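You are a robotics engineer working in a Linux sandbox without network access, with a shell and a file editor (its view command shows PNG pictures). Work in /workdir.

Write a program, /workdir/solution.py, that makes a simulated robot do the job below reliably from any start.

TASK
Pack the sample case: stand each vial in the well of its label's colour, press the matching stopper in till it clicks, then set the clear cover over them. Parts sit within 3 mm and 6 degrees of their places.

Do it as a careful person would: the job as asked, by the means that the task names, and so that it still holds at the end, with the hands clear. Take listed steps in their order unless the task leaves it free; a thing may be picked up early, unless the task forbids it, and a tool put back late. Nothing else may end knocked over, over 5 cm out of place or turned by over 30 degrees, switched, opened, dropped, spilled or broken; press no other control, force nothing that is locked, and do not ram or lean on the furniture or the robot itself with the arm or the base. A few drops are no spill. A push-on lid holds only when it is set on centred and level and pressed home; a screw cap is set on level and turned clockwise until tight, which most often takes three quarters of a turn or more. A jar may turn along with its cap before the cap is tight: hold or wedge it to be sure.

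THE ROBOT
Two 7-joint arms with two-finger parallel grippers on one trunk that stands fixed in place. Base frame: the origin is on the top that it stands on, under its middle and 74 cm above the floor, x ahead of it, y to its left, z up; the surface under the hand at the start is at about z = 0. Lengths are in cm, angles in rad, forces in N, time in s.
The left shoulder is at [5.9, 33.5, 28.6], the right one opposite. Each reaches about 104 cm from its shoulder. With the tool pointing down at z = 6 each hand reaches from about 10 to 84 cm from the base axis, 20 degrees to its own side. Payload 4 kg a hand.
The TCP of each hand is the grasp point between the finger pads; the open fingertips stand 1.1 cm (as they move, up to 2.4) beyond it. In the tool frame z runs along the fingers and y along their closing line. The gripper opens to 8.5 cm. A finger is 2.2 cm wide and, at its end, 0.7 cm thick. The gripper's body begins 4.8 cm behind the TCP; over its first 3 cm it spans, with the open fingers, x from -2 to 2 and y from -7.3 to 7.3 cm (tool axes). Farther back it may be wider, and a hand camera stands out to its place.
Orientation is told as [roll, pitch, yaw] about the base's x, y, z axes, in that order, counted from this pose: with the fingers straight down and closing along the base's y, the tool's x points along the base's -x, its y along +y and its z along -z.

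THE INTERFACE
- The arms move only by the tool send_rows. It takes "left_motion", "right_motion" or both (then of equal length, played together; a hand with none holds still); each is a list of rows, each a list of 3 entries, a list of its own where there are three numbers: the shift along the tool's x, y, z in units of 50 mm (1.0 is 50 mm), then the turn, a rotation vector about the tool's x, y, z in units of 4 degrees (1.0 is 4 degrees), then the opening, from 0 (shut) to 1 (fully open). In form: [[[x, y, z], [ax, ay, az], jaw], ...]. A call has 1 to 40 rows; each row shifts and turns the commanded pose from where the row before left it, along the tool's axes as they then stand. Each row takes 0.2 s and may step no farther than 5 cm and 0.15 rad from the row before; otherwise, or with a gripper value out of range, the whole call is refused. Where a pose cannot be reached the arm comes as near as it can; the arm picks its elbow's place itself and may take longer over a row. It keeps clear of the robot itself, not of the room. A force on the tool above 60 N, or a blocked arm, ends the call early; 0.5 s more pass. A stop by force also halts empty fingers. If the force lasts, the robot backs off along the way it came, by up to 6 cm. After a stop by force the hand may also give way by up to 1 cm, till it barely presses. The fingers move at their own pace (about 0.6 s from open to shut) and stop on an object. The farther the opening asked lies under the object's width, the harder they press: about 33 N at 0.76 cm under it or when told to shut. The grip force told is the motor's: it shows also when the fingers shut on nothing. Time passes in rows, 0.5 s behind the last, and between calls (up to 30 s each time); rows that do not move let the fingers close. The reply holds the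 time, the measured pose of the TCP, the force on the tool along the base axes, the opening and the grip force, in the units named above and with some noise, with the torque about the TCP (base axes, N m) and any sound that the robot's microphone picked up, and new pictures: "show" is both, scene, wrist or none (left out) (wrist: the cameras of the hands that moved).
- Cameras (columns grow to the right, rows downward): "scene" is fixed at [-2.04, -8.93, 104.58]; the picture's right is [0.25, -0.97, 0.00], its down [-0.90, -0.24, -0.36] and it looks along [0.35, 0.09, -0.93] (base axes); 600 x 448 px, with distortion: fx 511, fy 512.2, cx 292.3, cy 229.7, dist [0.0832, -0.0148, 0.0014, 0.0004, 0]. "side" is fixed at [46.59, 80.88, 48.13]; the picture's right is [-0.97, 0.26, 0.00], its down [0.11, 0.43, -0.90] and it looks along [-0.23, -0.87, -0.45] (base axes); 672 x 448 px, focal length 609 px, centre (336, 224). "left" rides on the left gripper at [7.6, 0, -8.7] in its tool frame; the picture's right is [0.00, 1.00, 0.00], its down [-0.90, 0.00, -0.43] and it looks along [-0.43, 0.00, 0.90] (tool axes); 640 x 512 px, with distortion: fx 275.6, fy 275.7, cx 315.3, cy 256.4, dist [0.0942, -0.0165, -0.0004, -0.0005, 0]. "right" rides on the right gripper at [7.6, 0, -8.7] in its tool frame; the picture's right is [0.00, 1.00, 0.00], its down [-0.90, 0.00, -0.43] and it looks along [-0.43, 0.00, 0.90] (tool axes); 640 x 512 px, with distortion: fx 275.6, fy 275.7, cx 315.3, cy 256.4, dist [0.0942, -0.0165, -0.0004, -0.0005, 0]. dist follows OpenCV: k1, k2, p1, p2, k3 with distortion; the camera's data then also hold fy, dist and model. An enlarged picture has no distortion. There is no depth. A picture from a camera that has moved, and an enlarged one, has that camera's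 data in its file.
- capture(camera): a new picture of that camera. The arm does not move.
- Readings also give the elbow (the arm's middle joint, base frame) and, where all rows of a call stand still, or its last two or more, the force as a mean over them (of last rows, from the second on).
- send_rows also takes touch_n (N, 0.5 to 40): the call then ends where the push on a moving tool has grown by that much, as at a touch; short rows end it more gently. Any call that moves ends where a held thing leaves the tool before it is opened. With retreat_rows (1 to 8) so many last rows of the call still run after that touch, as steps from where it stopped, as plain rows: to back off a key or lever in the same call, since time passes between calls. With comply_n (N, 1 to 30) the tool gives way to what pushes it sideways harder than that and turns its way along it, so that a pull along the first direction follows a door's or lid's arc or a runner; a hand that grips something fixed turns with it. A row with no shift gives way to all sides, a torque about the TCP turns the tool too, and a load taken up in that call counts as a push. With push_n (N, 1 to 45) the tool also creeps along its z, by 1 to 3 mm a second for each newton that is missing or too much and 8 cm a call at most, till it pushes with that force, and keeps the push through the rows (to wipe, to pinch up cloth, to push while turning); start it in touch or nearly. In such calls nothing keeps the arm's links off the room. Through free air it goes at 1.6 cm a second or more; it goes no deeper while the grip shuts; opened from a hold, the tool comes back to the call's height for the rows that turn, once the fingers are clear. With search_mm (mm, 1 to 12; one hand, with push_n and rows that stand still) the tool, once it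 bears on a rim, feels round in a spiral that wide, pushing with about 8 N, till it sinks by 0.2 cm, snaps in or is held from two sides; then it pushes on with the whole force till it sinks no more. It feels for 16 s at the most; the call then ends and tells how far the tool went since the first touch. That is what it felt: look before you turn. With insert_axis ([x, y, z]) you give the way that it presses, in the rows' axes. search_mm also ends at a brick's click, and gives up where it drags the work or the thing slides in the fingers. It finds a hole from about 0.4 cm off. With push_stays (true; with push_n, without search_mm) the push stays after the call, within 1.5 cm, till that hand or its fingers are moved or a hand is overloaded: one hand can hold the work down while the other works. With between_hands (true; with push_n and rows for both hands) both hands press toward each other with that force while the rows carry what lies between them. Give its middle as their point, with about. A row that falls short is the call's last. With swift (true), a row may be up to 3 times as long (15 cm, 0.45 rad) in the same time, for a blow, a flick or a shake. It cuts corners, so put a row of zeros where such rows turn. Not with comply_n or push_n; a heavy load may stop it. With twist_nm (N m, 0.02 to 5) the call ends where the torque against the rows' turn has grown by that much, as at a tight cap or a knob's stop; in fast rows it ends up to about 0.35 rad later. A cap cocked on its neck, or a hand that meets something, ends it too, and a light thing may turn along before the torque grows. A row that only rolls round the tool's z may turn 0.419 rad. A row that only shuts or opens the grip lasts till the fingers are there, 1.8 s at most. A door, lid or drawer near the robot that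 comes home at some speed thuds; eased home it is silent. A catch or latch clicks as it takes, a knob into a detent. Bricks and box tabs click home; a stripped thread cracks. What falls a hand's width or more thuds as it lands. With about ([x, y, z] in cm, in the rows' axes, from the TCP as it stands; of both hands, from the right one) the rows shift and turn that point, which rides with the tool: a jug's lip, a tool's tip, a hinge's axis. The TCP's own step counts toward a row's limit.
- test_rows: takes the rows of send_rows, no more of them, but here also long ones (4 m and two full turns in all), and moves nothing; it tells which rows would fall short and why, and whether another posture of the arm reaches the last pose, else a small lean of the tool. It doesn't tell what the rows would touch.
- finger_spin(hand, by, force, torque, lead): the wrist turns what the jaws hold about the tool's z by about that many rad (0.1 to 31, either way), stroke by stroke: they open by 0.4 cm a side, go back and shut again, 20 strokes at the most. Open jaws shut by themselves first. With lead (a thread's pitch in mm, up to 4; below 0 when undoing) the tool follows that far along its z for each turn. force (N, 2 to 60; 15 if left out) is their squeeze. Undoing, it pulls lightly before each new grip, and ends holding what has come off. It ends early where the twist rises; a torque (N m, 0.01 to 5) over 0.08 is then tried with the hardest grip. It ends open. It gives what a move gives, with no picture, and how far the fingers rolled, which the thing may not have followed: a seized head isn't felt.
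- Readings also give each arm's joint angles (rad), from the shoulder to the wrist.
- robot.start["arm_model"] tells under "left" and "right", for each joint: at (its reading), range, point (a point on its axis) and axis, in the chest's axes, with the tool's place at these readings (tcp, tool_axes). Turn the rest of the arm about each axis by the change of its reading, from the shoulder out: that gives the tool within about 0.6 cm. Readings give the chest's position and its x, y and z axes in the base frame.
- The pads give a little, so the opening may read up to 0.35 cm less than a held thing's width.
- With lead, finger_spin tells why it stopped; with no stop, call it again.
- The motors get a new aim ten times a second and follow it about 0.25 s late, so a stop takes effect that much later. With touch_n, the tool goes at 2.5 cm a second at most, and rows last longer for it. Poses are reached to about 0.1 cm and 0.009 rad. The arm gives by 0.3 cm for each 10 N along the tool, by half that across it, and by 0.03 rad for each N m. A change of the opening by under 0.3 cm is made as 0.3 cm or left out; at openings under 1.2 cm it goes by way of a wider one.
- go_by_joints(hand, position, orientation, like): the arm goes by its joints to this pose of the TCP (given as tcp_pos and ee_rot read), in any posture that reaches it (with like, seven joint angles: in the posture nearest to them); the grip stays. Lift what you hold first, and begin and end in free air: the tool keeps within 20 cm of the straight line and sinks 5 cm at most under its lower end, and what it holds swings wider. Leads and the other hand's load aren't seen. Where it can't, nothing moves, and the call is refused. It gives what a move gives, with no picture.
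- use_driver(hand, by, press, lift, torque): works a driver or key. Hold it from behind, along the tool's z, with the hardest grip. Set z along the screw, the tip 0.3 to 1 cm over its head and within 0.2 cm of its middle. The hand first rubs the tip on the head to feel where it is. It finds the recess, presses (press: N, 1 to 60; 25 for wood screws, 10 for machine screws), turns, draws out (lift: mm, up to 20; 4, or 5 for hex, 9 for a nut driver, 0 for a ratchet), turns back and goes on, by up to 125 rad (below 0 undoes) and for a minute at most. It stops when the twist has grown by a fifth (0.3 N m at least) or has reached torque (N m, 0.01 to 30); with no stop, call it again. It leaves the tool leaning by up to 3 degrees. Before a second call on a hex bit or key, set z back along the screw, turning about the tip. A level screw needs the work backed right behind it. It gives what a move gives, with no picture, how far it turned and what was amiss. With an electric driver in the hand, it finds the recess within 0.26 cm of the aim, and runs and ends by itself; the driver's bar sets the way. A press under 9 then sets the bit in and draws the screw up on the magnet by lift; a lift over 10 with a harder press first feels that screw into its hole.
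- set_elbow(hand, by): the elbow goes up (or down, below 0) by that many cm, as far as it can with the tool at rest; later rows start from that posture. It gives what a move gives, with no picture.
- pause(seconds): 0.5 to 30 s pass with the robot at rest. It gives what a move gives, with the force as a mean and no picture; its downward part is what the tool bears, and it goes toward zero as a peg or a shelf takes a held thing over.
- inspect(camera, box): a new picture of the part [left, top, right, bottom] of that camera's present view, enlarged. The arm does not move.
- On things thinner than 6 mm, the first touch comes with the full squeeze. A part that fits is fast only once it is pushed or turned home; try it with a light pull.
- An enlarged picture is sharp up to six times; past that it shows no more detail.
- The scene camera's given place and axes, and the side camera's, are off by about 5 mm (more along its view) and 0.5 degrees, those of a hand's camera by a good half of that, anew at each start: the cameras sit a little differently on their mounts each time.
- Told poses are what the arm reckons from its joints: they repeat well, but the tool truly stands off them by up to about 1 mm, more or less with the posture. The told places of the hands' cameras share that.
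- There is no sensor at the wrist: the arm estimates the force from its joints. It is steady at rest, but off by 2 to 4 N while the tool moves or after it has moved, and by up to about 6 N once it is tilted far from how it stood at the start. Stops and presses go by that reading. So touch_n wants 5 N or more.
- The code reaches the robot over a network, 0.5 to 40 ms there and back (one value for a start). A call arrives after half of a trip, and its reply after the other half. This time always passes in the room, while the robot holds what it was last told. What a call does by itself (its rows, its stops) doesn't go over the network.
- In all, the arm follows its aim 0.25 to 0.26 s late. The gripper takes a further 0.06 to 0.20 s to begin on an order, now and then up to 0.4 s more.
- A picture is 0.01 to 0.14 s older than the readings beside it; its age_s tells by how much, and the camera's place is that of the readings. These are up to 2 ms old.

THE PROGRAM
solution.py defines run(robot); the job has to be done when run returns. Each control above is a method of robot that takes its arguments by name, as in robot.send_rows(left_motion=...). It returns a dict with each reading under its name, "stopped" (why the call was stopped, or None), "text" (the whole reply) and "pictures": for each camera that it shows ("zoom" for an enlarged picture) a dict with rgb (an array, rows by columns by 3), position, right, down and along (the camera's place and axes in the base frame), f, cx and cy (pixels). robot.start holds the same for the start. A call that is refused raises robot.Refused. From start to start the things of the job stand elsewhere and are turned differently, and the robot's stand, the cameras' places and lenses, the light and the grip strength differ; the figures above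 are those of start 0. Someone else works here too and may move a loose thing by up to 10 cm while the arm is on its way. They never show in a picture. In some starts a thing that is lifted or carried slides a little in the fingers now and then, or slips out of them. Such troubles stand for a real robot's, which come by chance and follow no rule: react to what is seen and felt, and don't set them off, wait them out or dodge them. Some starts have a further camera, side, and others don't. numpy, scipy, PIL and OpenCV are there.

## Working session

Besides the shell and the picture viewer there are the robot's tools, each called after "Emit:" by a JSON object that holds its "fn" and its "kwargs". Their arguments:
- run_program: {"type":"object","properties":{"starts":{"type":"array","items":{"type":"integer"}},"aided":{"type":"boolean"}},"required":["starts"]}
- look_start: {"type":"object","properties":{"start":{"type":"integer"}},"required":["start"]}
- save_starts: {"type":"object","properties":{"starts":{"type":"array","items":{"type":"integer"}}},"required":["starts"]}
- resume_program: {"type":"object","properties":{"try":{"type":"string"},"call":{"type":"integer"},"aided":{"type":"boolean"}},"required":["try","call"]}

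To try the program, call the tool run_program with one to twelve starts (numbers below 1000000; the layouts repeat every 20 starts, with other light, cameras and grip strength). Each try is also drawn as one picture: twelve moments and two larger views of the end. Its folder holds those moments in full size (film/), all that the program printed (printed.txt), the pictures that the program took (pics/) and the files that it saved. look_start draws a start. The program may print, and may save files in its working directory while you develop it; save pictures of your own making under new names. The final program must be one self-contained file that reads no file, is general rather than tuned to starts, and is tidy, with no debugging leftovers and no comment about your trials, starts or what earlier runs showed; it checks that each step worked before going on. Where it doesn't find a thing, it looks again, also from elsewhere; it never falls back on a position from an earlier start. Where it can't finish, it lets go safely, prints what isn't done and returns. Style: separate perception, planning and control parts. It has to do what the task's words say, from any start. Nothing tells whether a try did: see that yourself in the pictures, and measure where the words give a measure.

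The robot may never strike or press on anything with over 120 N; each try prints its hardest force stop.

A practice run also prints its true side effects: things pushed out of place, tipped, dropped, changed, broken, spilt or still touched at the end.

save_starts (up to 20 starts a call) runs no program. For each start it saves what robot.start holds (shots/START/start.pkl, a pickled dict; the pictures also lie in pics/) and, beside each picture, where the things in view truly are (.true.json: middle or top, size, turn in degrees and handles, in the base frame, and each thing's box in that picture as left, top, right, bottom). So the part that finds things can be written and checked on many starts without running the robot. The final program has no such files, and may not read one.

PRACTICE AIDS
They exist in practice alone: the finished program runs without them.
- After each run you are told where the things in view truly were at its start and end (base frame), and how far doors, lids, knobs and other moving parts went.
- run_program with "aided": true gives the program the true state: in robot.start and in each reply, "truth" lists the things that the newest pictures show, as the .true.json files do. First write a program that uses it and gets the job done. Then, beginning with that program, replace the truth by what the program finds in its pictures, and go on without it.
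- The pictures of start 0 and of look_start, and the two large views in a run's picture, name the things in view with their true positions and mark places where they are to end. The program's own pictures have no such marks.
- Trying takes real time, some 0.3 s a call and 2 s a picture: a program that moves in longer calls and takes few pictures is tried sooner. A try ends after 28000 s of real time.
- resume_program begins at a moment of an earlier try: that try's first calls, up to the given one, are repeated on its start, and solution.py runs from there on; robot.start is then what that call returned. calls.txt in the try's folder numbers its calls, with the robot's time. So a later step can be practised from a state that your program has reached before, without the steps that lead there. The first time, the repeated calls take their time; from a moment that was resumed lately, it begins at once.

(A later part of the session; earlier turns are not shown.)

View /workdir/runs/007_start0/film.png

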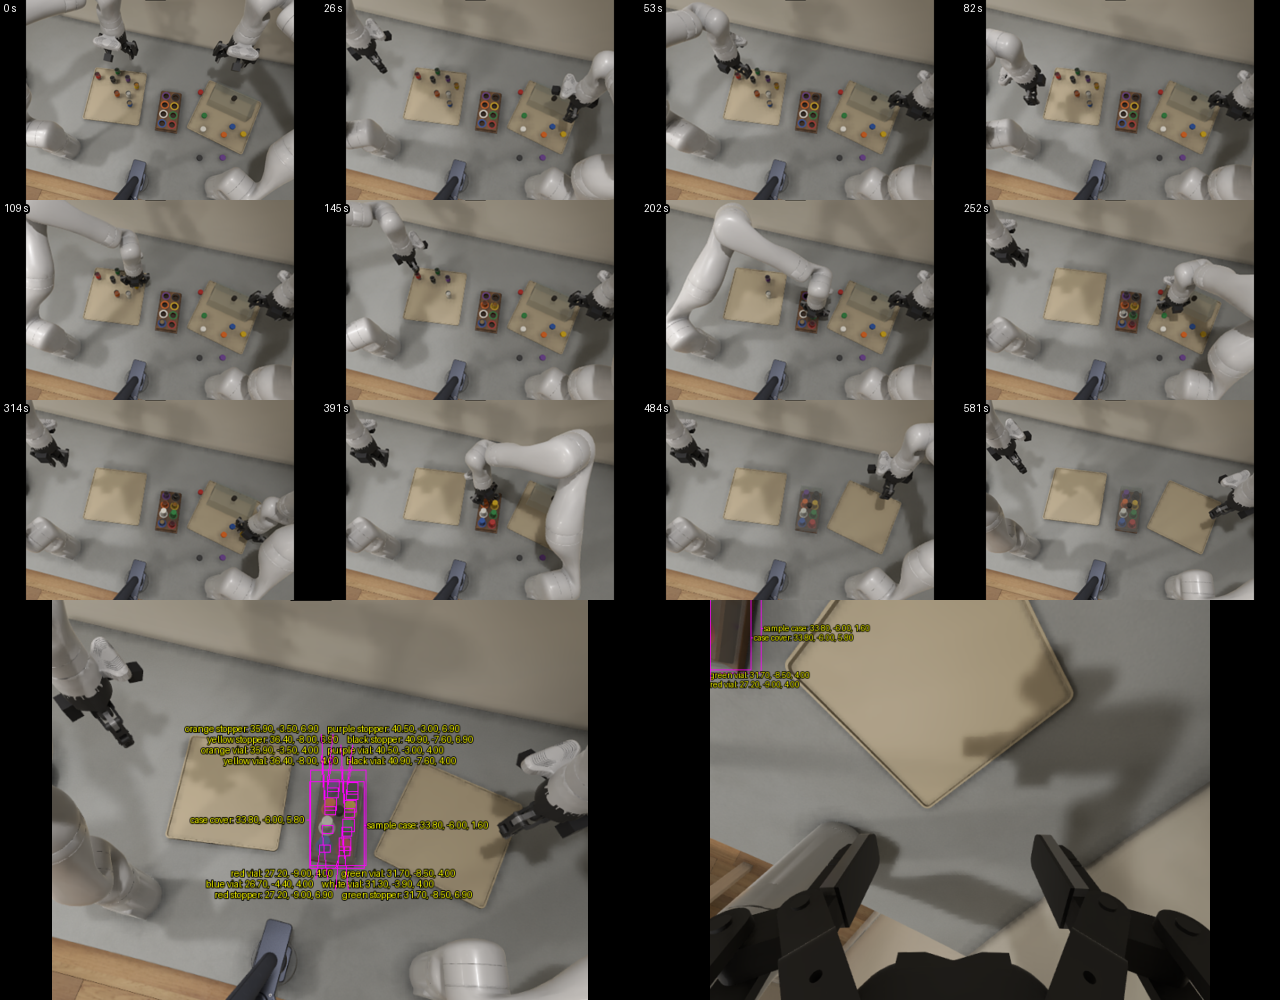

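```bash
cd /workdir && cat dev/parts/00_head.py dev/parts/10_view.py
```

```text
"""Pack the sample case: vials into their wells, stoppers pressed in, the cover on top.

Lengths are in cm, angles in rad, forces in N, all in the robot's base frame unless told otherwise.
The file has five parts: geometry, perception, planning, control and the task itself.
"""
from dataclasses import dataclass, field
from functools import lru_cache
from itertools import product

import cv2
import numpy as np
from scipy import ndimage
from scipy.optimize import least_squares, linear_sum_assignment
from scipy.spatial.transform import Rotation

# ======================================================================================
# Geometry: frames, solids, and the measures of the parts and of the robot
# ======================================================================================

UP = np.array([0.0, 0.0, 1.0])
TOOL_DOWN = np.diag([-1.0, 1.0, -1.0])

TRAY_FLOOR = 0.4
CASE_SIZE = (20.0, 10.4, 3.2)
CASE_LEDGE = 1.2                       # height of the wells' floors and of the cover's seat
WELLS = np.array([[x, y] for x in (6.9, 2.3, -2.3, -6.9) for y in (2.3, -2.3)])
RING_RADII = (1.35, 2.0)
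VIAL_RADIUS, VIAL_HEIGHT = 1.2, 5.5
LABEL = (2.5, 5.0)                     # lower and upper edge, above the vial's foot
PLUG_RADIUS, PLUG_HEIGHT = 1.0, 0.8
HEAD_RADIUS, STOPPER_HEIGHT = 1.3, 2.0
COVER_SIZE = (19.8, 10.2, 7.25)
COVER_WALL = 0.25
KNOB_RADIUS, KNOB_TOP = 1.1, 9.2
GRIP_HEIGHTS = {"vial": 4.0, "stopper": 1.4, "cover": 8.4}      # where the pads take a part, above its foot
GRIP_WIDTHS = {"vial": 2 * VIAL_RADIUS, "stopper": 2 * HEAD_RADIUS, "cover": 2 * KNOB_RADIUS}

FULL_OPENING = 8.5
WORK_OPENING = 3.6                     # to reach round a part and to let go of it
FINGERTIP = 2.4                        # beyond the TCP, at the small openings used here
WRIST = 31.0                           # behind the TCP
CAMERA_SEAT = np.array([7.6, 0.0, -8.7])


def wrap(angle, period=2 * np.pi):
    return (angle + period / 2) % period - period / 2


def unit(vectors):
    return vectors / np.maximum(np.linalg.norm(vectors, axis=-1, keepdims=True), 1e-9)


def heading(yaw):
    return np.array([np.cos(yaw), np.sin(yaw), 0.0])


def turned(yaw, tilt=0.0):
    """Axes that are tilted about y, then turned about the vertical."""
    return Rotation.from_euler("xyz", [0.0, tilt, yaw]).as_matrix()


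class Frame:
    """An origin p and axes R (as columns)."""

    def __init__(self, p, R=None):
        self.p = np.array(p, float)
        self.R = np.eye(3) if R is None else R

    def __matmul__(self, other):
        return Frame(self.place(other.p), self.R @ other.R)

    def inverse(self):
        return Frame(-self.p @ self.R, self.R.T)

    def place(self, points):
        return np.asarray(points) @ self.R.T + self.p

    def local(self, points):
        return (np.asarray(points) - self.p) @ self.R

    @property
    def axis(self):
        return self.R[:, 2]

    @property
    def yaw(self):
        return np.arctan2(-self.R[0, 1], self.R[1, 1])


class Solid:
    """A box, or with round set the cylinder inside it, between two corners given in a frame."""

    def __init__(self, frame, low, high, round=False):
        self.frame = frame @ Frame((np.array(low) + high) / 2)
        self.half = np.abs(np.array(high) - low) / 2
        self.round = round

    def distance(self, points):
        local = np.abs(self.frame.local(points))
        if self.round:
            out = np.stack([np.hypot(local[..., 0], local[..., 1]), local[..., 2]], -1) - self.half[1:]
        else:
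            out = local - self.half
        return np.linalg.norm(np.maximum(out, 0), axis=-1) + np.minimum(out.max(-1), 0)

    def skin(self, spacing):
        """Points on the surface, no farther apart than spacing."""
        steps = [np.linspace(-1, 1, int(np.ceil(2 * half / spacing)) + 1) for half in self.half]
        points = np.stack(np.meshgrid(*steps), -1).reshape(-1, 3)
        points = points[np.abs(points).max(1) == 1]
        if self.round:
            points[:, :2] = unit(points[:, :2]) * np.abs(points[:, :2]).max(1, keepdims=True)
        return self.frame.place(points * self.half)


def cylinder(frame, radius, low, high):
    return Solid(frame, (-radius, -radius, low), (radius, radius, high), round=True)


def block(frame, size):
    return Solid(frame, (-size[0] / 2, -size[1] / 2, 0), (size[0] / 2, size[1] / 2, size[2]))


def part_solids(kind, frame):
    """The bulk of a part whose frame lies in the middle of its underside."""
    if kind == "vial":
        return [cylinder(frame, VIAL_RADIUS, 0, VIAL_HEIGHT)]
    if kind == "stopper":
        return [cylinder(frame, HEAD_RADIUS, PLUG_HEIGHT, STOPPER_HEIGHT),
                cylinder(frame, PLUG_RADIUS, 0, PLUG_HEIGHT)]
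    if kind == "cover":
        return [block(frame, COVER_SIZE), cylinder(frame, KNOB_RADIUS, COVER_SIZE[2], KNOB_TOP)]
    return [block(frame, CASE_SIZE)]


def finger_solids(tool, opening):
    """Pads, their backs and the links that carry them."""
    solids = []
    for side in (1, -1):
        inner = side * opening / 2
        solids += [Solid(tool, (-1.1, inner, -1.4), (1.1, inner + side * 0.7, FINGERTIP)),
                   Solid(tool, (-0.7, inner + side * 0.7, -1.6), (0.7, inner + side * 1.45, 1.8)),
                   Solid(tool, (-1.5, inner, -3.4), (1.5, inner + side * 3.3, -1.5)),
                   Solid(tool, (-1.9, inner, -5.3), (1.9, side * (5.1 + opening / 4), -3.2)),
                   Solid(tool, (-1.9, 0, -10.0), (1.9, side * 7.0, -4.7))]
    return solids


def housing_solids(tool):
    """The hand behind the fingers: body, plug, camera and wrist."""
    return [cylinder(tool, 3.8, -10.0, -4.7), cylinder(tool, 4.0, -WRIST, -10.0),
            Solid(tool, (-5.3, -2.5, -12.0), (-3.0, 2.5, -8.0)),
            Solid(tool, (3.0, -1.9, -11.5), (9.9, 1.9, -7.9)),
            Solid(tool, (3.5, -4.6, -17.0), (8.0, 4.6, -13.0))]


def stand_solids(shoulders):
    """The arms' bases and the scene camera's pole."""
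    origin = Frame((0, 0, 0))
    bases = [cylinder(Frame((*xy, 0)), 4.8, 0, 34) for xy in shoulders]
    return bases + [cylinder(origin, 5.2, 0, 9), Solid(origin, (-10.5, -3.8, 7), (7.0, 3.8, 11)),
                    cylinder(Frame((0, 0, 10), turned(0.0, -0.27)), 2.4, 0, 60)]


# ======================================================================================
# Perception: parts are found by matching their outlines to a picture's edges
# ======================================================================================

def sample(image, pixels):
    """The image's values at pixels of shape (..., 2); zero outside of it."""
    flat = np.ascontiguousarray(pixels, np.float32).reshape(-1, 2)
    width = 1024
    padded = np.resize(flat, (len(flat) // width + 1, width, 2))
    values = cv2.remap(image, padded, None, cv2.INTER_LINEAR)
    return values.reshape(-1, *image.shape[2:])[:len(flat)].reshape(pixels.shape[:-1] + image.shape[2:])


class View:
    """One picture without lens distortion, with its camera's frame and its edges."""

    def __init__(self, picture):
        self.K = np.array([[picture["f"], 0, picture["cx"]],
                           [0, picture.get("fy", picture["f"]), picture["cy"]], [0, 0, 1.0]])
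        self.camera = Frame(picture["position"], np.array([picture[k] for k in ("right", "down", "along")]).T)
        self.rgb = np.asarray(picture["rgb"], np.float32)
        self.clear = np.ones(self.rgb.shape[:2], np.float32)
        if picture.get("dist") is not None:
            self.rgb, self.clear = (cv2.undistort(image, self.K, np.array(picture["dist"], float))
                                    for image in (self.rgb, self.clear))
        self.clear = cv2.erode((self.clear > 0.99).astype(np.float32), np.ones((5, 5)), borderValue=0)
        self.white = np.full(3, 200.0)
        self._find_edges()

    def _find_edges(self):
        """Gradients of each colour channel, and the edges' direction as a doubled angle."""
        tone = cv2.GaussianBlur(np.sqrt(self.rgb + 4), (0, 0), 0.7)
        self.gx, self.gy = (cv2.Sobel(tone, cv2.CV_32F, dx, 1 - dx, scale=1 / 8) for dx in (1, 0))
        xx, yy, xy = (self.gx ** 2).sum(2), (self.gy ** 2).sum(2), (self.gx * self.gy).sum(2)
        self.grain = max(float(np.sqrt(np.median(xx + yy))), 0.01)
        field = np.dstack([xx - yy, 2 * xy, xx + yy])
        field = cv2.GaussianBlur(field, (0, 0), 0.6)
        self.directions = field[..., :2] / (field[..., 2:] + (2.5 * self.grain) ** 2)
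        light = np.dstack([self.gx.sum(2), self.gy.sum(2)])
        self.faint_edges = light / (np.linalg.norm(light, axis=2, keepdims=True) + 2 * self.grain)

    def project(self, points):
        q = self.camera.local(points) @ self.K.T
        return np.where(q[..., 2:] > 1, q[..., :2] / np.maximum(q[..., 2:], 1), -1e3)

    def project_edges(self, points, tangents):
        """Pixels and unit normals of points on curves."""
        pixels = self.project(points)
        step = tangents @ (self.camera.R @ self.K.T)
        along = unit(step[..., :2] - pixels * step[..., 2:])
        return pixels, np.stack([-along[..., 1], along[..., 0]], -1)

    def on_plane(self, pixels, height):
        rays = np.insert(pixels, 2, 1.0, axis=-1) @ np.linalg.inv(self.K).T @ self.camera.R.T
        return self.camera.p + rays * (height - self.camera.p[2]) / np.minimum(rays[..., 2:], -1e-3)

    def shadow(self, solids, margin=2):
        """Which pixels the solids cover."""
        covered = np.zeros(self.clear.shape, np.uint8)
        for solid in solids:
            q = self.camera.local(solid.skin(max(solid.half.max() / 4, 0.5))) @ self.K.T
            q = q[q[:, 2] > 0.5]
            if len(q) > 2:
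                pixels = np.clip(q[:, :2] / q[:, 2:], -2e4, 2e4)
                cv2.fillConvexPoly(covered, cv2.convexHull(np.round(pixels).astype(np.int32)), 1)
        return cv2.dilate(covered, np.ones((2 * margin + 1, 2 * margin + 1), np.uint8)) > 0

    def without(self, solids, margin=2):
        """The same view with what the solids cover blanked."""
        view = object.__new__(View)
        view.__dict__.update(self.__dict__)
        view.clear = self.clear * ~self.shadow(solids, margin)
        return view

    def sees(self, points):
        return sample(self.clear, self.project(points)) > 0.5

    def match(self, points, tangents):
        """How well edges run along each outline (-1 to 1), and the share of it that is in sight."""
        pixels, normals = self.project_edges(points, tangents)
        found = sample(np.dstack([self.directions * self.clear[..., None], self.clear]), pixels)
        nx, ny = normals[..., 0], normals[..., 1]
        agreement = found[..., 0] * (nx * nx - ny * ny) + found[..., 1] * 2 * nx * ny
        share = found[..., 2].mean(-1)
        return agreement.mean(-1) / np.maximum(share, 0.75), share

    def nearest_edges(self, pixels, normals, reach):
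        """For each pixel, the distance along its normal to the best edge within reach, and a weight."""
        offsets = np.linspace(-reach, reach, 2 * int(max(2 * reach, 4)) + 1)
        line = pixels[:, None] + offsets[:, None] * normals[:, None]
        gx, gy = sample(self.gx, line), sample(self.gy, line)
        nx, ny = normals[:, 0, None, None], normals[:, 1, None, None]
        across = np.linalg.norm(gx * nx + gy * ny, axis=-1)
        along = np.linalg.norm(gy * nx - gx * ny, axis=-1)
        left, middle, right = across[:, :-2], across[:, 1:-1], across[:, 2:]
        peaks = (middle >= left) & (middle > right) & (middle > 1.5 * along[:, 1:-1])
        peaks &= sample(self.clear, line[:, 1:-1]) > 0.99
        best = np.argmax(peaks * np.sqrt(middle) * np.exp(-(offsets[1:-1] / reach) ** 2), axis=1)
        left, middle, right, found = (a[np.arange(len(best)), best] for a in (left, middle, right, peaks))
        between = 0.5 * (left - right) / np.minimum(left - 2 * middle + right, -1e-9)
        distance = offsets[best + 1] + found * between * (offsets[1] - offsets[0])
        return distance, found * middle ** 2 / (middle ** 2 + (3 * self.grain) ** 2)

    def colour(self, points):
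        """The typical colour at the points that are in sight, as a share of white."""
        seen = self.sees(points)
        if seen.mean() < 0.3:
            return None
        return np.median(sample(self.rgb, self.project(points[seen])), axis=0) / self.white


def fit(outlines, start, spread, reaches=(4.0, 2.5, 1.5)):
    """Move parameters till the outlines lie on edges.

    outlines(parameters) lists (view, points, tangents); spread tells how far each parameter
    is expected to lie from its start; reaches are the pixel distances searched, round by round.
    """
    start, spread = np.array(start, float), np.array(spread, float)

    def pixels_at(scaled):
        return np.concatenate([view.project(points) for view, points, _ in outlines(start + scaled * spread)])

    scaled, nudges = np.zeros(len(start)), np.eye(len(start))
    for reach in np.repeat(reaches, 2):
        found = []
        for view, points, tangents in outlines(start + scaled * spread):
            pixels, normals = view.project_edges(points, tangents)
            found.append((pixels, normals, *view.nearest_edges(pixels, normals, reach)))
        pixels, normals, miss, trust = (np.concatenate(column) for column in zip(*found))
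        slope = np.stack([((pixels_at(scaled + 0.01 * n) - pixels) * normals).sum(1) / 0.01 for n in nudges], 1)
        step = np.zeros(len(start))
        for _ in range(4):
            weight = trust / (1 + ((miss - slope @ step) / (reach / 3)) ** 2) ** 2 / (reach / 1.5) ** 2
            step = np.linalg.solve(slope.T @ (slope * weight[:, None]) + nudges, slope.T @ (weight * miss) - scaled)
        scaled += step
    return start + scaled * spread


def circle(centres, radius, u, v, angles):
    """Points and tangents at these angles of circles in the planes of u and v."""
    cos, sin = np.cos(angles)[..., None], np.sin(angles)[..., None]
    u, v = u[..., None, :], v[..., None, :]
    points = centres[..., None, :] + radius * (cos * u + sin * v)
    return points, np.broadcast_to(cos * v - sin * u, points.shape)


def joined(curves):
    return tuple(np.concatenate(column, axis=-2) for column in zip(*curves))


def full_turn(count):
    return (np.arange(count) + 0.5) * 2 * np.pi / count


def level_circles(centres, radii, count):
    return joined([circle(centres, radius, *np.eye(3)[:2], full_turn(count)) for radius in radii])


def ground_grid(view, centre, height, spacing, reach):
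    """A level grid round centre, and which of its points are in sight and within reach of it."""
    steps = np.arange(-reach, reach, spacing)
    x, y = np.meshgrid(centre[0] + steps, centre[1] + steps, indexing="ij")
    grid = np.dstack([x, y, np.full(x.shape, height)])
    return grid, view.sees(grid) & (np.hypot(steps[:, None], steps) < reach)


def match_many(view, outline, places):
    """The match of outline(places), worked out in portions."""
    portions = np.array_split(places, len(places) // 4000 + 1)
    return np.concatenate([view.match(*outline(portion))[0] for portion in portions if len(portion)] + [[]])


# -------------------------------------------------------------------------------------- the case

def case_frame(x, y, yaw):
    return Frame((x, y, 0), turned(yaw))


def well_centres(case, height=CASE_SIZE[2]):
    return case.place(np.insert(WELLS, 2, height, axis=1))


def case_outline(case, radii=RING_RADII[1:]):
    return tuple(a.reshape(-1, 3) for a in level_circles(well_centres(case), radii, 32))


def case_match(view, case):
    return view.match(*case_outline(case))[0]


def refine_case(views, case, reaches=(4.0, 2.5, 1.5)):
    return case_frame(*fit(lambda q: [(view, *case_outline(case_frame(*q))) for view in views],
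                           (*case.p[:2], case.yaw), (1.0, 1.0, 0.1), reaches))


def search_case(view, reach, yaw_near=0.0):
    """The best place for the grid of rings within reach of the camera."""
    spacing = 0.25
    grid, seen = ground_grid(view, view.camera.p, CASE_SIZE[2], spacing, reach)
    rings = np.zeros(seen.shape, np.float32)
    rings[seen] = match_many(view, lambda centres: level_circles(centres, RING_RADII, 12), grid[seen])
    rings = cv2.GaussianBlur(np.maximum(rings, 0) ** 2, (0, 0), 0.7)
    best = (-1.0, None)
    for yaw in yaw_near + np.arange(-np.pi / 2, np.pi / 2, 0.03):
        shifts = np.round(WELLS @ turned(yaw)[:2, :2].T / spacing).astype(int)
        total = sum(np.roll(rings, -shift, axis=(0, 1)) for shift in shifts)
        if total.max() > best[0]:
            best = (total.max(), case_frame(*grid.reshape(-1, 3)[total.argmax(), :2], yaw))
    return refine_case([view], best[1])


def ring_colours(view, case):
    return [view.colour(level_circles(centre, (1.55, 1.8), 16)[0]) for centre in well_centres(case)]


def mount_error(numbers):
    """A camera's true frame in its told frame, from a shift and a rotation vector."""
    return Frame(numbers[:3], Rotation.from_rotvec(numbers[3:]).as_matrix())


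def calibrate(views, cases):
    """Find a hand camera's mount error and the case together, from where each view puts the case."""
    def as_told(view, q):
        return view.camera @ (view.camera @ mount_error(q[3:])).inverse()

    def misses(q):
        return np.concatenate([q[3:] / spread[3:]] + [
            np.ravel(view.project(as_told(view, q).place(well_centres(case_frame(*q[:3]))))
                     - view.project(well_centres(case))) for view, case in zip(views, cases)])

    def outlines(q):
        points, tangents = case_outline(case_frame(*q[:3]))
        return [(view, as_told(view, q).place(points), tangents) for view in views]

    spread = np.array((1.0, 1.0, 0.1) + (0.3,) * 3 + (0.005,) * 3)
    rough = least_squares(misses, (*cases[0].p[:2], cases[0].yaw) + (0,) * 6).x
    found = fit(outlines, rough, spread, (4.0, 3.0, 2.0, 1.5))
    return mount_error(found[3:]), case_frame(*found[:3])
```

```bash
cd /workdir && cat dev/parts/20_parts.py
```

```text
# -------------------------------------------------------------------------------------- round parts

# The drum that shows best on each round part: radius, lower and upper end, radius of the upper end.
DRUMS = {"vial": (VIAL_RADIUS, *LABEL, VIAL_RADIUS),
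         "stopper": (HEAD_RADIUS - 0.02, PLUG_HEIGHT + 0.03, STOPPER_HEIGHT - 0.05, HEAD_RADIUS - 0.07),
         "cover": (KNOB_RADIUS, COVER_SIZE[2] + 0.05, KNOB_TOP - 0.08, KNOB_RADIUS - 0.08)}


def facing(eye, feet, axis, radius):
    """Axes across a drum, the first toward the eye, and half the angle of the side that the eye sees."""
    across = eye - feet
    across = across - (across @ axis)[..., None] * axis
    distance = np.maximum(np.linalg.norm(across, axis=-1, keepdims=True), radius * 1.05)
    return unit(across), np.cross(axis, unit(across)), np.arccos(radius / distance)


def drum_outline(kind, eye, feet, axis=UP, detail=1):
    """The upper end of a part's drum, the near half of its lower end, and its two flanks."""
    radius, low, high, top_radius = DRUMS[kind]
    u, v, half = facing(eye, feet, axis, radius)
    top = full_turn(14 * detail) if kind != "cover" else np.linspace(1.5, 4.8, 10 * detail)
    curves = [circle(feet + high * axis, top_radius, u, v, top),
              circle(feet + low * axis, radius, u, v, half * np.linspace(-0.9, 0.9, 8 * detail))]
    for height in np.linspace(low, high, (4 if kind == "vial" else 2) * detail + 2)[1:-1]:
        points = circle(feet + height * axis, radius, u, v, half * np.array([-1, 1]))[0]
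        curves.append((points, np.broadcast_to(axis, points.shape)))
    return joined(curves)


def paint_points(kind, eye, frame):
    """Points that show a part's own colour."""
    radius, low, high, _ = DRUMS[kind]
    u, v, half = facing(eye, frame.p, frame.axis, radius)
    if kind == "vial":
        middles = frame.p + np.linspace(low + 0.4, high - 0.4, 6)[:, None] * frame.axis
        return circle(middles, radius, u, v, half * np.linspace(-0.65, 0.65, 9))[0].reshape(-1, 3)
    return joined([circle(frame.p + high * frame.axis, r, u, v, full_turn(12)) for r in (0.35, 0.75)])[0]


def part_match(view, kind, frame):
    return view.match(*drum_outline(kind, view.camera.p, frame.p, frame.axis, detail=2))


def refine_standing(views, kind, foot):
    def outlines(foot):
        return [(view, *drum_outline(kind, view.camera.p, foot, detail=3)) for view in views]

    return fit(outlines, foot, (0.5, 0.5, 0.1), (2.5, 1.5))


def search_standing(view, kind, centre, reach, least=0.45):
    """The feet of what looks like a standing part of this kind, with their matches, the best first."""
    foot_height = TRAY_FLOOR / 2 if kind == "stopper" else TRAY_FLOOR
    grid, seen = ground_grid(view, centre, foot_height + DRUMS[kind][2], 0.2, reach)
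    feet = grid - DRUMS[kind][2] * UP
    scores = np.zeros(seen.shape)
    scores[seen] = match_many(view, lambda at: drum_outline(kind, view.camera.p, at), feet[seen])
    peaks = (scores == ndimage.maximum_filter(scores, 7)) & (scores > least - 0.1)
    feet = [refine_standing([view], kind, foot) for foot in feet[peaks][np.argsort(-scores[peaks])[:24]]]
    found = [(float(part_match(view, kind, Frame(foot))[0]), foot) for foot in feet]
    return sorted((entry for entry in found if entry[0] > least), key=lambda entry: -entry[0])


# -------------------------------------------------------------------------------------- colours

COLOURS = ("red", "orange", "yellow", "green", "blue", "purple", "white", "black")
HUES = np.array([2.0, 22.0, 46.0, 131.0, 221.0, 272.0])         # degrees
HUE_SPREADS = np.array([5.0, 5.0, 5.0, 14.0, 9.0, 11.0])
LEAST_SATURATIONS = np.array([0.42, 0.42, 0.42, 0.27, 0.27, 0.27])
WRONG_COLOUR = 9.0                                              # a misfit above this rules a colour out


def colour_misfits(rgb, lightness):
    """How badly each of COLOURS fits; lightness is about 1.3 for white and 0.4 for black."""
    hue = cv2.cvtColor(np.float32([[rgb]]), cv2.COLOR_RGB2HSV)[0, 0, 0]
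    saturation = np.ptp(rgb) / (rgb.max() + 0.15)
    vivid = (wrap(hue - HUES, 360) / HUE_SPREADS) ** 2 + (np.maximum(LEAST_SATURATIONS - saturation, 0) / 0.05) ** 2
    shade = np.maximum(np.log([1.0 / lightness, lightness / 0.68]), 0) / 0.1
    return np.concatenate([vivid, shade ** 2 + (max(saturation - 0.16, 0) / 0.05) ** 2])


def part_misfits(view, kind, frame):
    """The colour misfits of a part in a view, or None where its colour doesn't show."""
    rgb = view.colour(paint_points(kind, view.camera.p, frame))
    ground = view.colour(level_circles(frame.p, (2.4, 3.0), 16)[0])
    steep = unit(view.camera.p - frame.place(DRUMS[kind][2] * UP)) @ frame.axis > np.cos(0.25)
    if rgb is None or (kind == "vial" and steep):
        return None
    contrast = 1.0 if ground is None else rgb.mean() / ground.mean()
    light = 0.58 if kind == "vial" else 1.0                     # an upright label catches less light
    return colour_misfits(rgb, np.sqrt(rgb.mean() * contrast) / light)


def read_rings(views, case):
    """The white ring's colour in these views, and each colour's well (None if a ring is unclear)."""
    seen = np.array([[np.full(3, np.nan) if rgb is None else rgb for rgb in ring_colours(view, case)]
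                     for view in views])
    if np.isnan(seen).all(0).any():
        return None, None
    rings = np.nanmedian(seen, axis=0)
    white = rings[rings.min(1).argmax()]
    misfits = np.array([colour_misfits(rgb, 1.2 * rgb.mean()) for rgb in rings / white])
    colours, wells = linear_sum_assignment(misfits.T)
    if misfits[wells, colours].max() > 2 * WRONG_COLOUR:
        return None, None
    return white * views[0].white, dict(zip(COLOURS, wells))


# -------------------------------------------------------------------------------------- the cover

def cover_lines(shifts):
    """The level edges of the cover in its own frame, each moved outward by shifts.

    Gives points of shape (edges, shifts, along, 3) and each edge's direction. Long edges come in halves.
    """
    lines, directions = [], []
    for (inset, height), side in product(((0.0, COVER_SIZE[2]), (COVER_WALL / 2, 0.0)), (1, -1)):
        for along, middle in ((0, -4.7), (0, 4.7), (1, 0.0)):
            points = np.full((len(shifts), 48, 3), height)
            points[..., along] = middle + np.linspace(-4.6, 4.6, 48)
            points[..., 1 - along] = side * (COVER_SIZE[1 - along] / 2 - inset + shifts[:, None])
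            lines.append(points)
            directions.append(np.eye(3)[along])
    return np.array(lines), np.array(directions)[:, None, None]


def cover_sharpness(views, cover, slack):
    """How much of the pictures' faint edges runs along the cover's edges, within slack of them."""
    points, directions = cover_lines(np.arange(-slack, slack + 0.01, 0.05))
    total = 0.0
    for view in views:
        pixels, normals = view.project_edges(cover.place(points), directions @ cover.R.T)
        steps = (sample(view.faint_edges, pixels) * normals).sum(-1) * sample(view.clear, pixels)
        total += (steps.mean(-1) ** 2).mean()
    return total / len(views)


def best_of(measure, values):
    """The value at which the measure peaks, found between the values that were tried."""
    scores = np.array([measure(value) for value in values])
    middle = int(np.clip(scores.argmax(), 2, len(values) - 3))
    curve, slope, _ = np.polyfit(values[middle - 2:middle + 3] - values[middle], scores[middle - 2:middle + 3], 2)
    step = values[1] - values[0]
    return values[middle] + np.clip(-slope / (2 * curve), -2 * step, 2 * step) if curve < 0 else values[scores.argmax()]


def turn_cover(views, foot):
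    """The frame of the cover that stands with its middle at foot."""
    yaw = best_of(lambda yaw: cover_sharpness(views, Frame(foot, turned(yaw)), 0.2), np.arange(0, np.pi, 0.02))
    yaw = best_of(lambda yaw: cover_sharpness(views, Frame(foot, turned(yaw)), 0.4),
                  yaw + np.linspace(-0.04, 0.04, 17))
    return Frame(foot, turned(yaw))


# -------------------------------------------------------------------------------------- parts in the hand

def grip_frame(grip):
    """A held part in the tool's frame, from its foot (3), the tool's tilt to it, and its spin."""
    return Frame(grip[:3], TOOL_DOWN @ turned(0.0, -grip[3]) @ turned(grip[4]))


def grip_between(tool, frame):
    """The grip that the pads give on a part: it is centred between them and lies in their plane."""
    foot, axis = tool.local(frame.p), frame.axis @ tool.R
    return np.array([foot[0], 0.0, foot[2], np.arctan2(axis[0], -axis[2]), wrap(frame.yaw - tool.yaw)])


def refine_grip(view, tool, kind, grip, spread, reaches):
    """Fit the grip's first four numbers to a view of the hand; it tilts about the gripped point."""
    pivot = GRIP_HEIGHTS[kind] * UP

    def moved(q):
        tilted = np.append(q, grip[4])
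        tilted[:3] += grip_frame(grip).R @ pivot - grip_frame(tilted).R @ pivot
        return tilted

    def outlines(q):
        frame = tool @ grip_frame(moved(q))
        return [(view, *drum_outline(kind, view.camera.p, frame.p, frame.axis, detail=6))]

    return moved(fit(outlines, grip[:4], spread, reaches))


# -------------------------------------------------------------------------------------- the survey

@dataclass
class Sighting:
    """Something that looks like a standing part in one view."""
    view: View
    kind: str
    foot: np.ndarray
    match: float

    @property
    def slant(self):
        """How far the foot would be misjudged for each cm that the part's height is."""
        ray = self.view.camera.p - self.foot - DRUMS[self.kind][2] * UP
        return ray[:2] / ray[2]

    def lies_on(self, kind, frame):
        """Whether it is only a look at that part."""
        ray = unit(self.foot + DRUMS[self.kind][2] * UP - self.view.camera.p)
        drum = frame.place(np.linspace(*DRUMS[kind][1:3], 5)[:, None] * UP)
        return np.linalg.norm(np.cross(drum - self.view.camera.p, ray), axis=1).min() < 1.0


class Survey:
    """Collects sightings. A part counts as found once two views from apart put it at the same place."""

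    def __init__(self, kinds):
        self.kinds = kinds
        self.sightings = []

    def add(self, view):
        self.sightings += [Sighting(view, kind, foot, match) for kind in self.kinds
                           for match, foot in search_standing(view, kind, view.camera.p, 33)]

    def _agreeing(self, sightings):
        """The best group of sightings that agree on a place, or None."""
        groups = []
        for first in sightings:
            group = {id(s.view): s for s in sightings[::-1]
                     if s.kind == first.kind and np.linalg.norm(s.foot[:2] - first.foot[:2]) < 0.6}.values()
            seconds = [s.match for s in group if np.linalg.norm(s.slant - first.slant) > 0.3]
            if seconds and first.match + max(seconds) > 1.15:
                groups.append((first.match + max(seconds) + 0.1 * min(len(group), 4), list(group)))
        return max(groups, key=lambda entry: entry[0])[1] if groups else None

    def findings(self, known):
        """Yields kind, frame and colour misfits of what stands about beside the known (kind, frame)."""
        left = [s for s in self.sightings if not any(s.lies_on(*part) for part in known)]
        while group := self._agreeing(left):
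            kind, views = group[0].kind, [s.view for s in group]
            frame = Frame(refine_standing(views, kind, np.mean([s.foot for s in group], axis=0)))
            left = [s for s in left if not s.lies_on(kind, frame) and not any(s is other for other in group)]
            misfits = [m for m in (part_misfits(view, kind, frame) for view in views) if m is not None]
            if kind == "cover":
                yield kind, turn_cover(views, frame.p), None
            elif misfits:
                yield kind, frame, np.median(misfits, axis=0)
```

```bash
cd /workdir && cat dev/parts/30_plan.py dev/parts/40_control.py
```

```text
# ======================================================================================
# Planning: what stands where, and which poses and routes keep clear of it
# ======================================================================================

CRUISE_FLOOR = 10.4       # while travelling, hand and load stay above this: higher than any part stands
TRAY_RIM = 1.15           # and the fingertips go no lower than this, where they can help it
LONGEST_ROW, WIDEST_TURN = 4.4, 0.135


@dataclass
class Part:
    kind: str
    colour: str = "clear"
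    frame: Frame = None       # where it stands, if that is known
    packed: bool = False

    def __str__(self):
        return f"{self.colour} {self.kind}"


class Scene:
    """What is known of the case and its parts."""

    def __init__(self, shoulders):
        self.stand = stand_solids([shoulder[:2] for shoulder in shoulders])
        self.case = None
        self.wells = None
        self.parts = [Part(kind, colour) for kind in ("vial", "stopper") for colour in COLOURS] + [Part("cover")]

    def part(self, kind, colour):
        return next(part for part in self.parts if (part.kind, part.colour) == (kind, colour))

    def seat(self, part):
        """The part's frame when it is packed."""
        if part.kind == "cover":
            return raised(self.case, CASE_LEDGE)
        height = CASE_LEDGE + (VIAL_HEIGHT - PLUG_HEIGHT if part.kind == "stopper" else 0.0)
        return Frame(well_centres(self.case, height)[self.wells[part.colour]])

    def move_case(self, case):
        self.case = case
        for part in self.parts:
            if part.packed:
                part.frame = self.seat(part)

    def known(self, but=None):
        return [part for part in self.parts if part.frame is not None and part is not but]

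    def solids(self, parts):
        return [solid for part in parts for solid in part_solids(part.kind, part.frame)]

    def case_solids(self):
        return [] if self.case is None else part_solids("case", self.case)

    def bounds(self):
        """The stretch of table over which the hand is clear of the walls: the middle, and near the parts."""
        places = np.array([(42.0, 38.0), (10.0, -38.0)] + [part.frame.p[:2] for part in self.known()])
        return places.min(0) - 17.0, places.max(0) + 17.0


def tool_frame(position, yaw, tilt=0.0):
    return Frame(position, turned(yaw, tilt) @ TOOL_DOWN)


def tilt_of(tool):
    return np.arctan2(-tool.axis @ heading(tool.yaw), -tool.axis[2])


def raised(frame, by):
    return Frame(frame.p + by * UP, frame.R)


def straight(start, goal, step=3.0):
    """Frames along the straight way from start to goal."""
    turn = Rotation.from_matrix(goal.R @ start.R.T).as_rotvec()
    count = int(max(np.linalg.norm(goal.p - start.p) / step, np.linalg.norm(turn) / WIDEST_TURN)) + 1
    return [Frame(start.p + share * (goal.p - start.p), Rotation.from_rotvec(share * turn).as_matrix() @ start.R)
            for share in np.linspace(0, 1, count + 1)[1:]]


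@lru_cache(maxsize=None)
def hand_skin(opening):
    """Points on the hand, in the tool's frame."""
    tool = Frame((0, 0, 0))
    solids = finger_solids(tool, opening) + housing_solids(tool)
    return np.concatenate([solid.skin(np.clip(solid.half.max() / 2, 0.75, 2.4)) for solid in solids])


def load_skin(kind, grip):
    return np.concatenate([solid.skin(1.2) for solid in part_solids(kind, grip_frame(grip))])


class Space:
    """The room that is left for one hand."""

    def __init__(self, solids, bounds):
        self.solids = solids
        self.low, self.high = bounds

    def clearance(self, tool, skin):
        """The least distance from these points of the tool to anything, up to 3 cm."""
        points = tool.place(skin)
        low, high = points.min(0), points.max(0)
        least = min(3.0, *(low[:2] - self.low), *(self.high - high[:2]))
        for solid in self.solids:
            gap = np.linalg.norm(solid.frame.p - np.clip(solid.frame.p, low, high)) - np.linalg.norm(solid.half)
            if gap < least:
                least = min(least, solid.distance(points).min())
        return least


class Reach:
    """One arm's workspace, told by the wrist's bearing and distance from the shoulder.

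    The twist is the tool's yaw less that bearing; the last joint is in mid-range at a twist of pi.
    """

    def __init__(self, shoulder):
        self.shoulder = np.array(shoulder, float)

    def bearing(self, point):
        return np.arctan2(point[1] - self.shoulder[1], point[0] - self.shoulder[0])

    def polar(self, tool, twist_near=np.pi):
        wrist = tool.p - WRIST * tool.axis
        bearing = self.bearing(wrist)
        twist = twist_near + wrap(tool.yaw - bearing - twist_near)
        return np.array([bearing, np.linalg.norm((wrist - self.shoulder)[:2]), tool.p[2], twist, tilt_of(tool)])

    def tool(self, bearing, distance, height, twist, tilt):
        tool = tool_frame((0, 0, 0), bearing + twist, tilt)
        position = self.shoulder + distance * heading(bearing) + WRIST * tool.axis
        return Frame((*position[:2], height), tool.R)

    def holds(self, tool):
        bearing, distance, _, twist, _ = self.polar(tool)
        stretch = np.linalg.norm(tool.p - WRIST * tool.axis - self.shoulder)
        return abs(bearing) < 2.2 and distance > 20 and 25.3 < stretch < 69 and abs(twist - np.pi) < 2.35

    def arc(self, start, twist, goal):
        """Frames that swing round the shoulder from start, which has about this twist, to goal."""
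        ends = self.polar(start, twist), self.polar(goal)
        for count in range(1, 200):
            frames = [self.tool(*q) for q in np.linspace(*ends, count + 1)]
            if all(len(straight(a, b, LONGEST_ROW)) == 1 for a, b in zip(frames, frames[1:])):
                return frames[1:]

    def route(self, start, twist, goal, skin, space):
        """Up, over and down to the goal, as low as is clear; None if no height is."""
        sag = max(-(skin @ frame.R[2]).min() for frame in (start, goal))
        lowest = max(CRUISE_FLOOR + sag, min(start.p[2], goal.p[2]))
        needed = min(0.8, space.clearance(start, skin) - 0.1, space.clearance(goal, skin) - 0.1)
        for level in lowest + np.array([0.0, 2.0, 5.0, 9.0, 14.0]):
            first, last = (raised(frame, max(level - frame.p[2], 0.0)) for frame in (start, goal))
            legs = [straight(start, first), self.arc(first, twist, last), straight(last, goal)]
            if all(space.clearance(frame, skin) > needed for leg in legs for frame in leg):
                return [frame for leg in legs for frame in (leg + leg[-1:] if len(leg) > 1 else leg)]
        return None


YAWS = np.arange(0, 2 * np.pi, np.pi / 18)


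def grasp_pose(part, yaw, tilt):
    """The tool's frame with the pads on the part."""
    point = part.frame.place(GRIP_HEIGHTS[part.kind] * UP)
    depth = {"vial": 1.0, "stopper": 0.35, "cover": 0.6}[part.kind]
    if part.kind == "stopper":
        point[2] = TRAY_RIM + depth + 0.5 * abs(np.sin(tilt))
    tool = tool_frame(point, yaw, tilt)
    return Frame(point - (FINGERTIP - depth) * tool.axis, tool.R)


def seating_pose(seat, grip, yaw):
    """The tool's frame, at this yaw, that puts the held part's foot upright at the seat."""
    return Frame(seat.p, turned(yaw + grip[4])) @ grip_frame(grip).inverse()


def rank_poses(poses, reach, twist, space, extra_cost):
    """The poses that the arm reaches with its hand clear, the best first, each with its cost."""
    ranked = []
    for tool in filter(reach.holds, poses):
        clearance = space.clearance(tool, hand_skin(WORK_OPENING))
        if clearance > 0.05:
            new_twist = reach.polar(tool)[3]
            cost = 4 * max(0.9 - clearance, 0) + 0.1 * abs(new_twist - twist) + 0.05 * (new_twist - np.pi) ** 2
            ranked.append((cost + extra_cost(tool), tool))
    return sorted(ranked, key=lambda entry: entry[0])


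def rank_grasps(part, reach, twist, space):
    """Ways to take a part: straight from above if there is room, else with the tool leaning."""
    ranked = []
    for lean in (0.0, 0.15, 0.3, 0.45, 0.6, 0.75):
        if ranked and ranked[0][0] < 5 * lean + 0.5:
            break
        yaws = part.frame.yaw + np.arange(4) * np.pi / 2 if part.kind == "cover" else YAWS
        poses = [grasp_pose(part, yaw, tilt) for yaw in yaws for tilt in {lean, -lean}]
        ranked += rank_poses(poses, reach, twist, space, lambda tool: 5 * lean)
        ranked.sort(key=lambda entry: entry[0])
    return ranked


def rank_seatings(part, seat, grip, case, reach, twist, space):
    """Ways to seat the held part; those are better that bring the camera over the case."""
    def poor_view(tool):
        return 0.06 * np.linalg.norm((tool.place(CAMERA_SEAT) - case.p)[:2])

    yaws = seat.yaw - grip[4] + np.array([0, np.pi]) if part.kind == "cover" else YAWS
    return rank_poses([seating_pose(seat, grip, yaw) for yaw in yaws], reach, twist, space, poor_view)


def viewpoints(reach, target, twist, height):
    """Poses that show the target from a camera at this height, those nearest to this twist first."""
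    for tilt, change in product((0.0, -0.25, -0.5), (0.0, 0.4, -0.4, 0.8, -0.8)):
        yaw = reach.bearing(target) + twist + change
        eye = np.append(target[:2], height) - height * np.tan(0.25 - 0.8 * tilt) * heading(yaw)
        tool = tool_frame(eye, yaw, tilt)
        tool = Frame(eye - tool.R @ CAMERA_SEAT, tool.R)
        if reach.holds(tool):
            yield tool


# ======================================================================================
# Control: the arms, their grippers and their cameras
# ======================================================================================

TOUCH = 8.0               # N: ends a guarded move


class Setback(Exception):
    """A step did not go as planned."""


class Rig:
    """The robot and its latest readings."""

    def __init__(self, robot):
        self.robot = robot
        self.readings = robot.start
        self.arms = {side: Arm(self, side) for side in ("left", "right")}

    def send(self, **orders):
        try:
            self.readings = self.robot.send_rows(**orders)
        except self.robot.Refused as refusal:
            raise Setback(f"a move was refused: {refusal}") from refusal
        return self.readings

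    def other(self, arm):
        return self.arms["right" if arm.side == "left" else "left"]


class Arm:
    """One arm. Every move starts from the measured pose, so that errors don't add up."""

    def __init__(self, rig, side):
        self.rig, self.side = rig, side
        self.sign = 1 if side == "left" else -1
        start = rig.robot.start
        self.reach = Reach(np.add(start["arm_model"][side]["point"][0], start["chest position"]) * (1, 1, 0)
                           + start["chest position"][2] * UP)
        self.jaw = self.opening
        self.mount = Frame((0, 0, 0))
        self.white = None
        self.parked = False

    def _reading(self, name):
        return self.rig.readings[f"{self.side}_{name}"]

    @property
    def tool(self):
        axes = Rotation.from_euler("xyz", self._reading("ee_rot")).as_matrix() @ TOOL_DOWN
        return Frame(self._reading("tcp_pos"), axes)

    @property
    def opening(self):
        return self._reading("opening")

    @property
    def twist(self):
        return self.reach.polar(self.tool, np.pi - self.sign * self._reading("joint angles")[6])[3]

    def solids(self):
        return finger_solids(self.tool, self.opening) + housing_solids(self.tool)

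    def _rows(self, path):
        rows, jaw = [], float(np.clip(self.jaw / FULL_OPENING, 0, 1))
        for before, after in zip([self.tool] + path, path):
            step = before.inverse() @ after
            turn = Rotation.from_matrix(step.R).as_rotvec(degrees=True)
            rows.append([(step.p / 5).tolist(), (turn / 4).tolist(), jaw])
        return rows

    def _send(self, rows, **options):
        return self.rig.send(**{f"{self.side}_motion": rows}, **options)

    def can_follow(self, path):
        sparse = [path[i] for i in np.unique(np.linspace(0, len(path) - 1, 40).round().astype(int))]
        try:
            reply = self.rig.robot.test_rows(**{f"{self.side}_motion": self._rows(sparse)})
        except self.rig.robot.Refused:
            return False
        return not any("fall short" in key for key in reply)

    def follow(self, path):
        """Move through free air. The last step is kept short, so that the arm arrives exactly."""
        before, goal = ([self.tool] + path)[-2:]
        near = straight(goal, before, 0.3)[0] if np.linalg.norm(goal.p - before.p) > 0.4 else goal
        rows = self._rows(path[:-1] + [near, goal, goal])
        self.parked = False
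        for first in range(0, len(rows), 40):
            reply = self._send(rows[first:first + 40])
            if reply["stopped"]:
                raise Setback(f"the {self.side} arm was stopped on its way")
        if np.linalg.norm(self.tool.p - goal.p) > 1.5:
            raise Setback(f"the {self.side} arm fell short")

    def rise(self, by):
        self.follow(straight(self.tool, raised(self.tool, by), 2.0))

    def lower(self, goal):
        """Line up above the goal, then go straight down to it or to a touch. Tells if it touched."""
        above = raised(goal, max(self.tool.p[2] - goal.p[2] - 0.3, 0.0))
        path = straight(self.tool, above, 0.5) + straight(above, goal, 0.5)
        rows = self._rows(path)
        return any(self._send(rows[i:i + 40], touch_n=TOUCH)["stopped"] for i in range(0, len(rows), 40))

    def set_jaw(self, opening):
        self.jaw = opening
        self._send(self._rows([self.tool] * 3))

    def push(self, force, search_mm=None):
        """Press straight down with this force; with search_mm, feel round for the way in first."""
        options = {"search_mm": search_mm} if search_mm else {}
        if abs(tilt_of(self.tool)) > 0.05:
            options["insert_axis"] = (-UP @ self.tool.R).tolist()
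        return self._send(self._rows([self.tool] * 5), push_n=force, **options)

    def _view(self, picture):
        view = View(picture)
        view.camera = view.camera @ self.mount
        if self.white is not None:
            view.white = self.white
        return view

    def look(self):
        """A view from the hand's camera, with both hands blanked."""
        view = self._view(self.rig.robot.capture(camera=self.side)["pictures"][self.side])
        return view.without(finger_solids(self.tool, self.opening) + self.rig.other(self).solids())

    def look_at_fingers(self):
        """An enlarged view of what lies between the fingers."""
        reply = self.rig.robot.inspect(camera=self.side, box=[225, 215, 405, 359])
        return self._view(reply["pictures"]["zoom"]).without(finger_solids(self.tool, self.opening + 0.1), 1)
```

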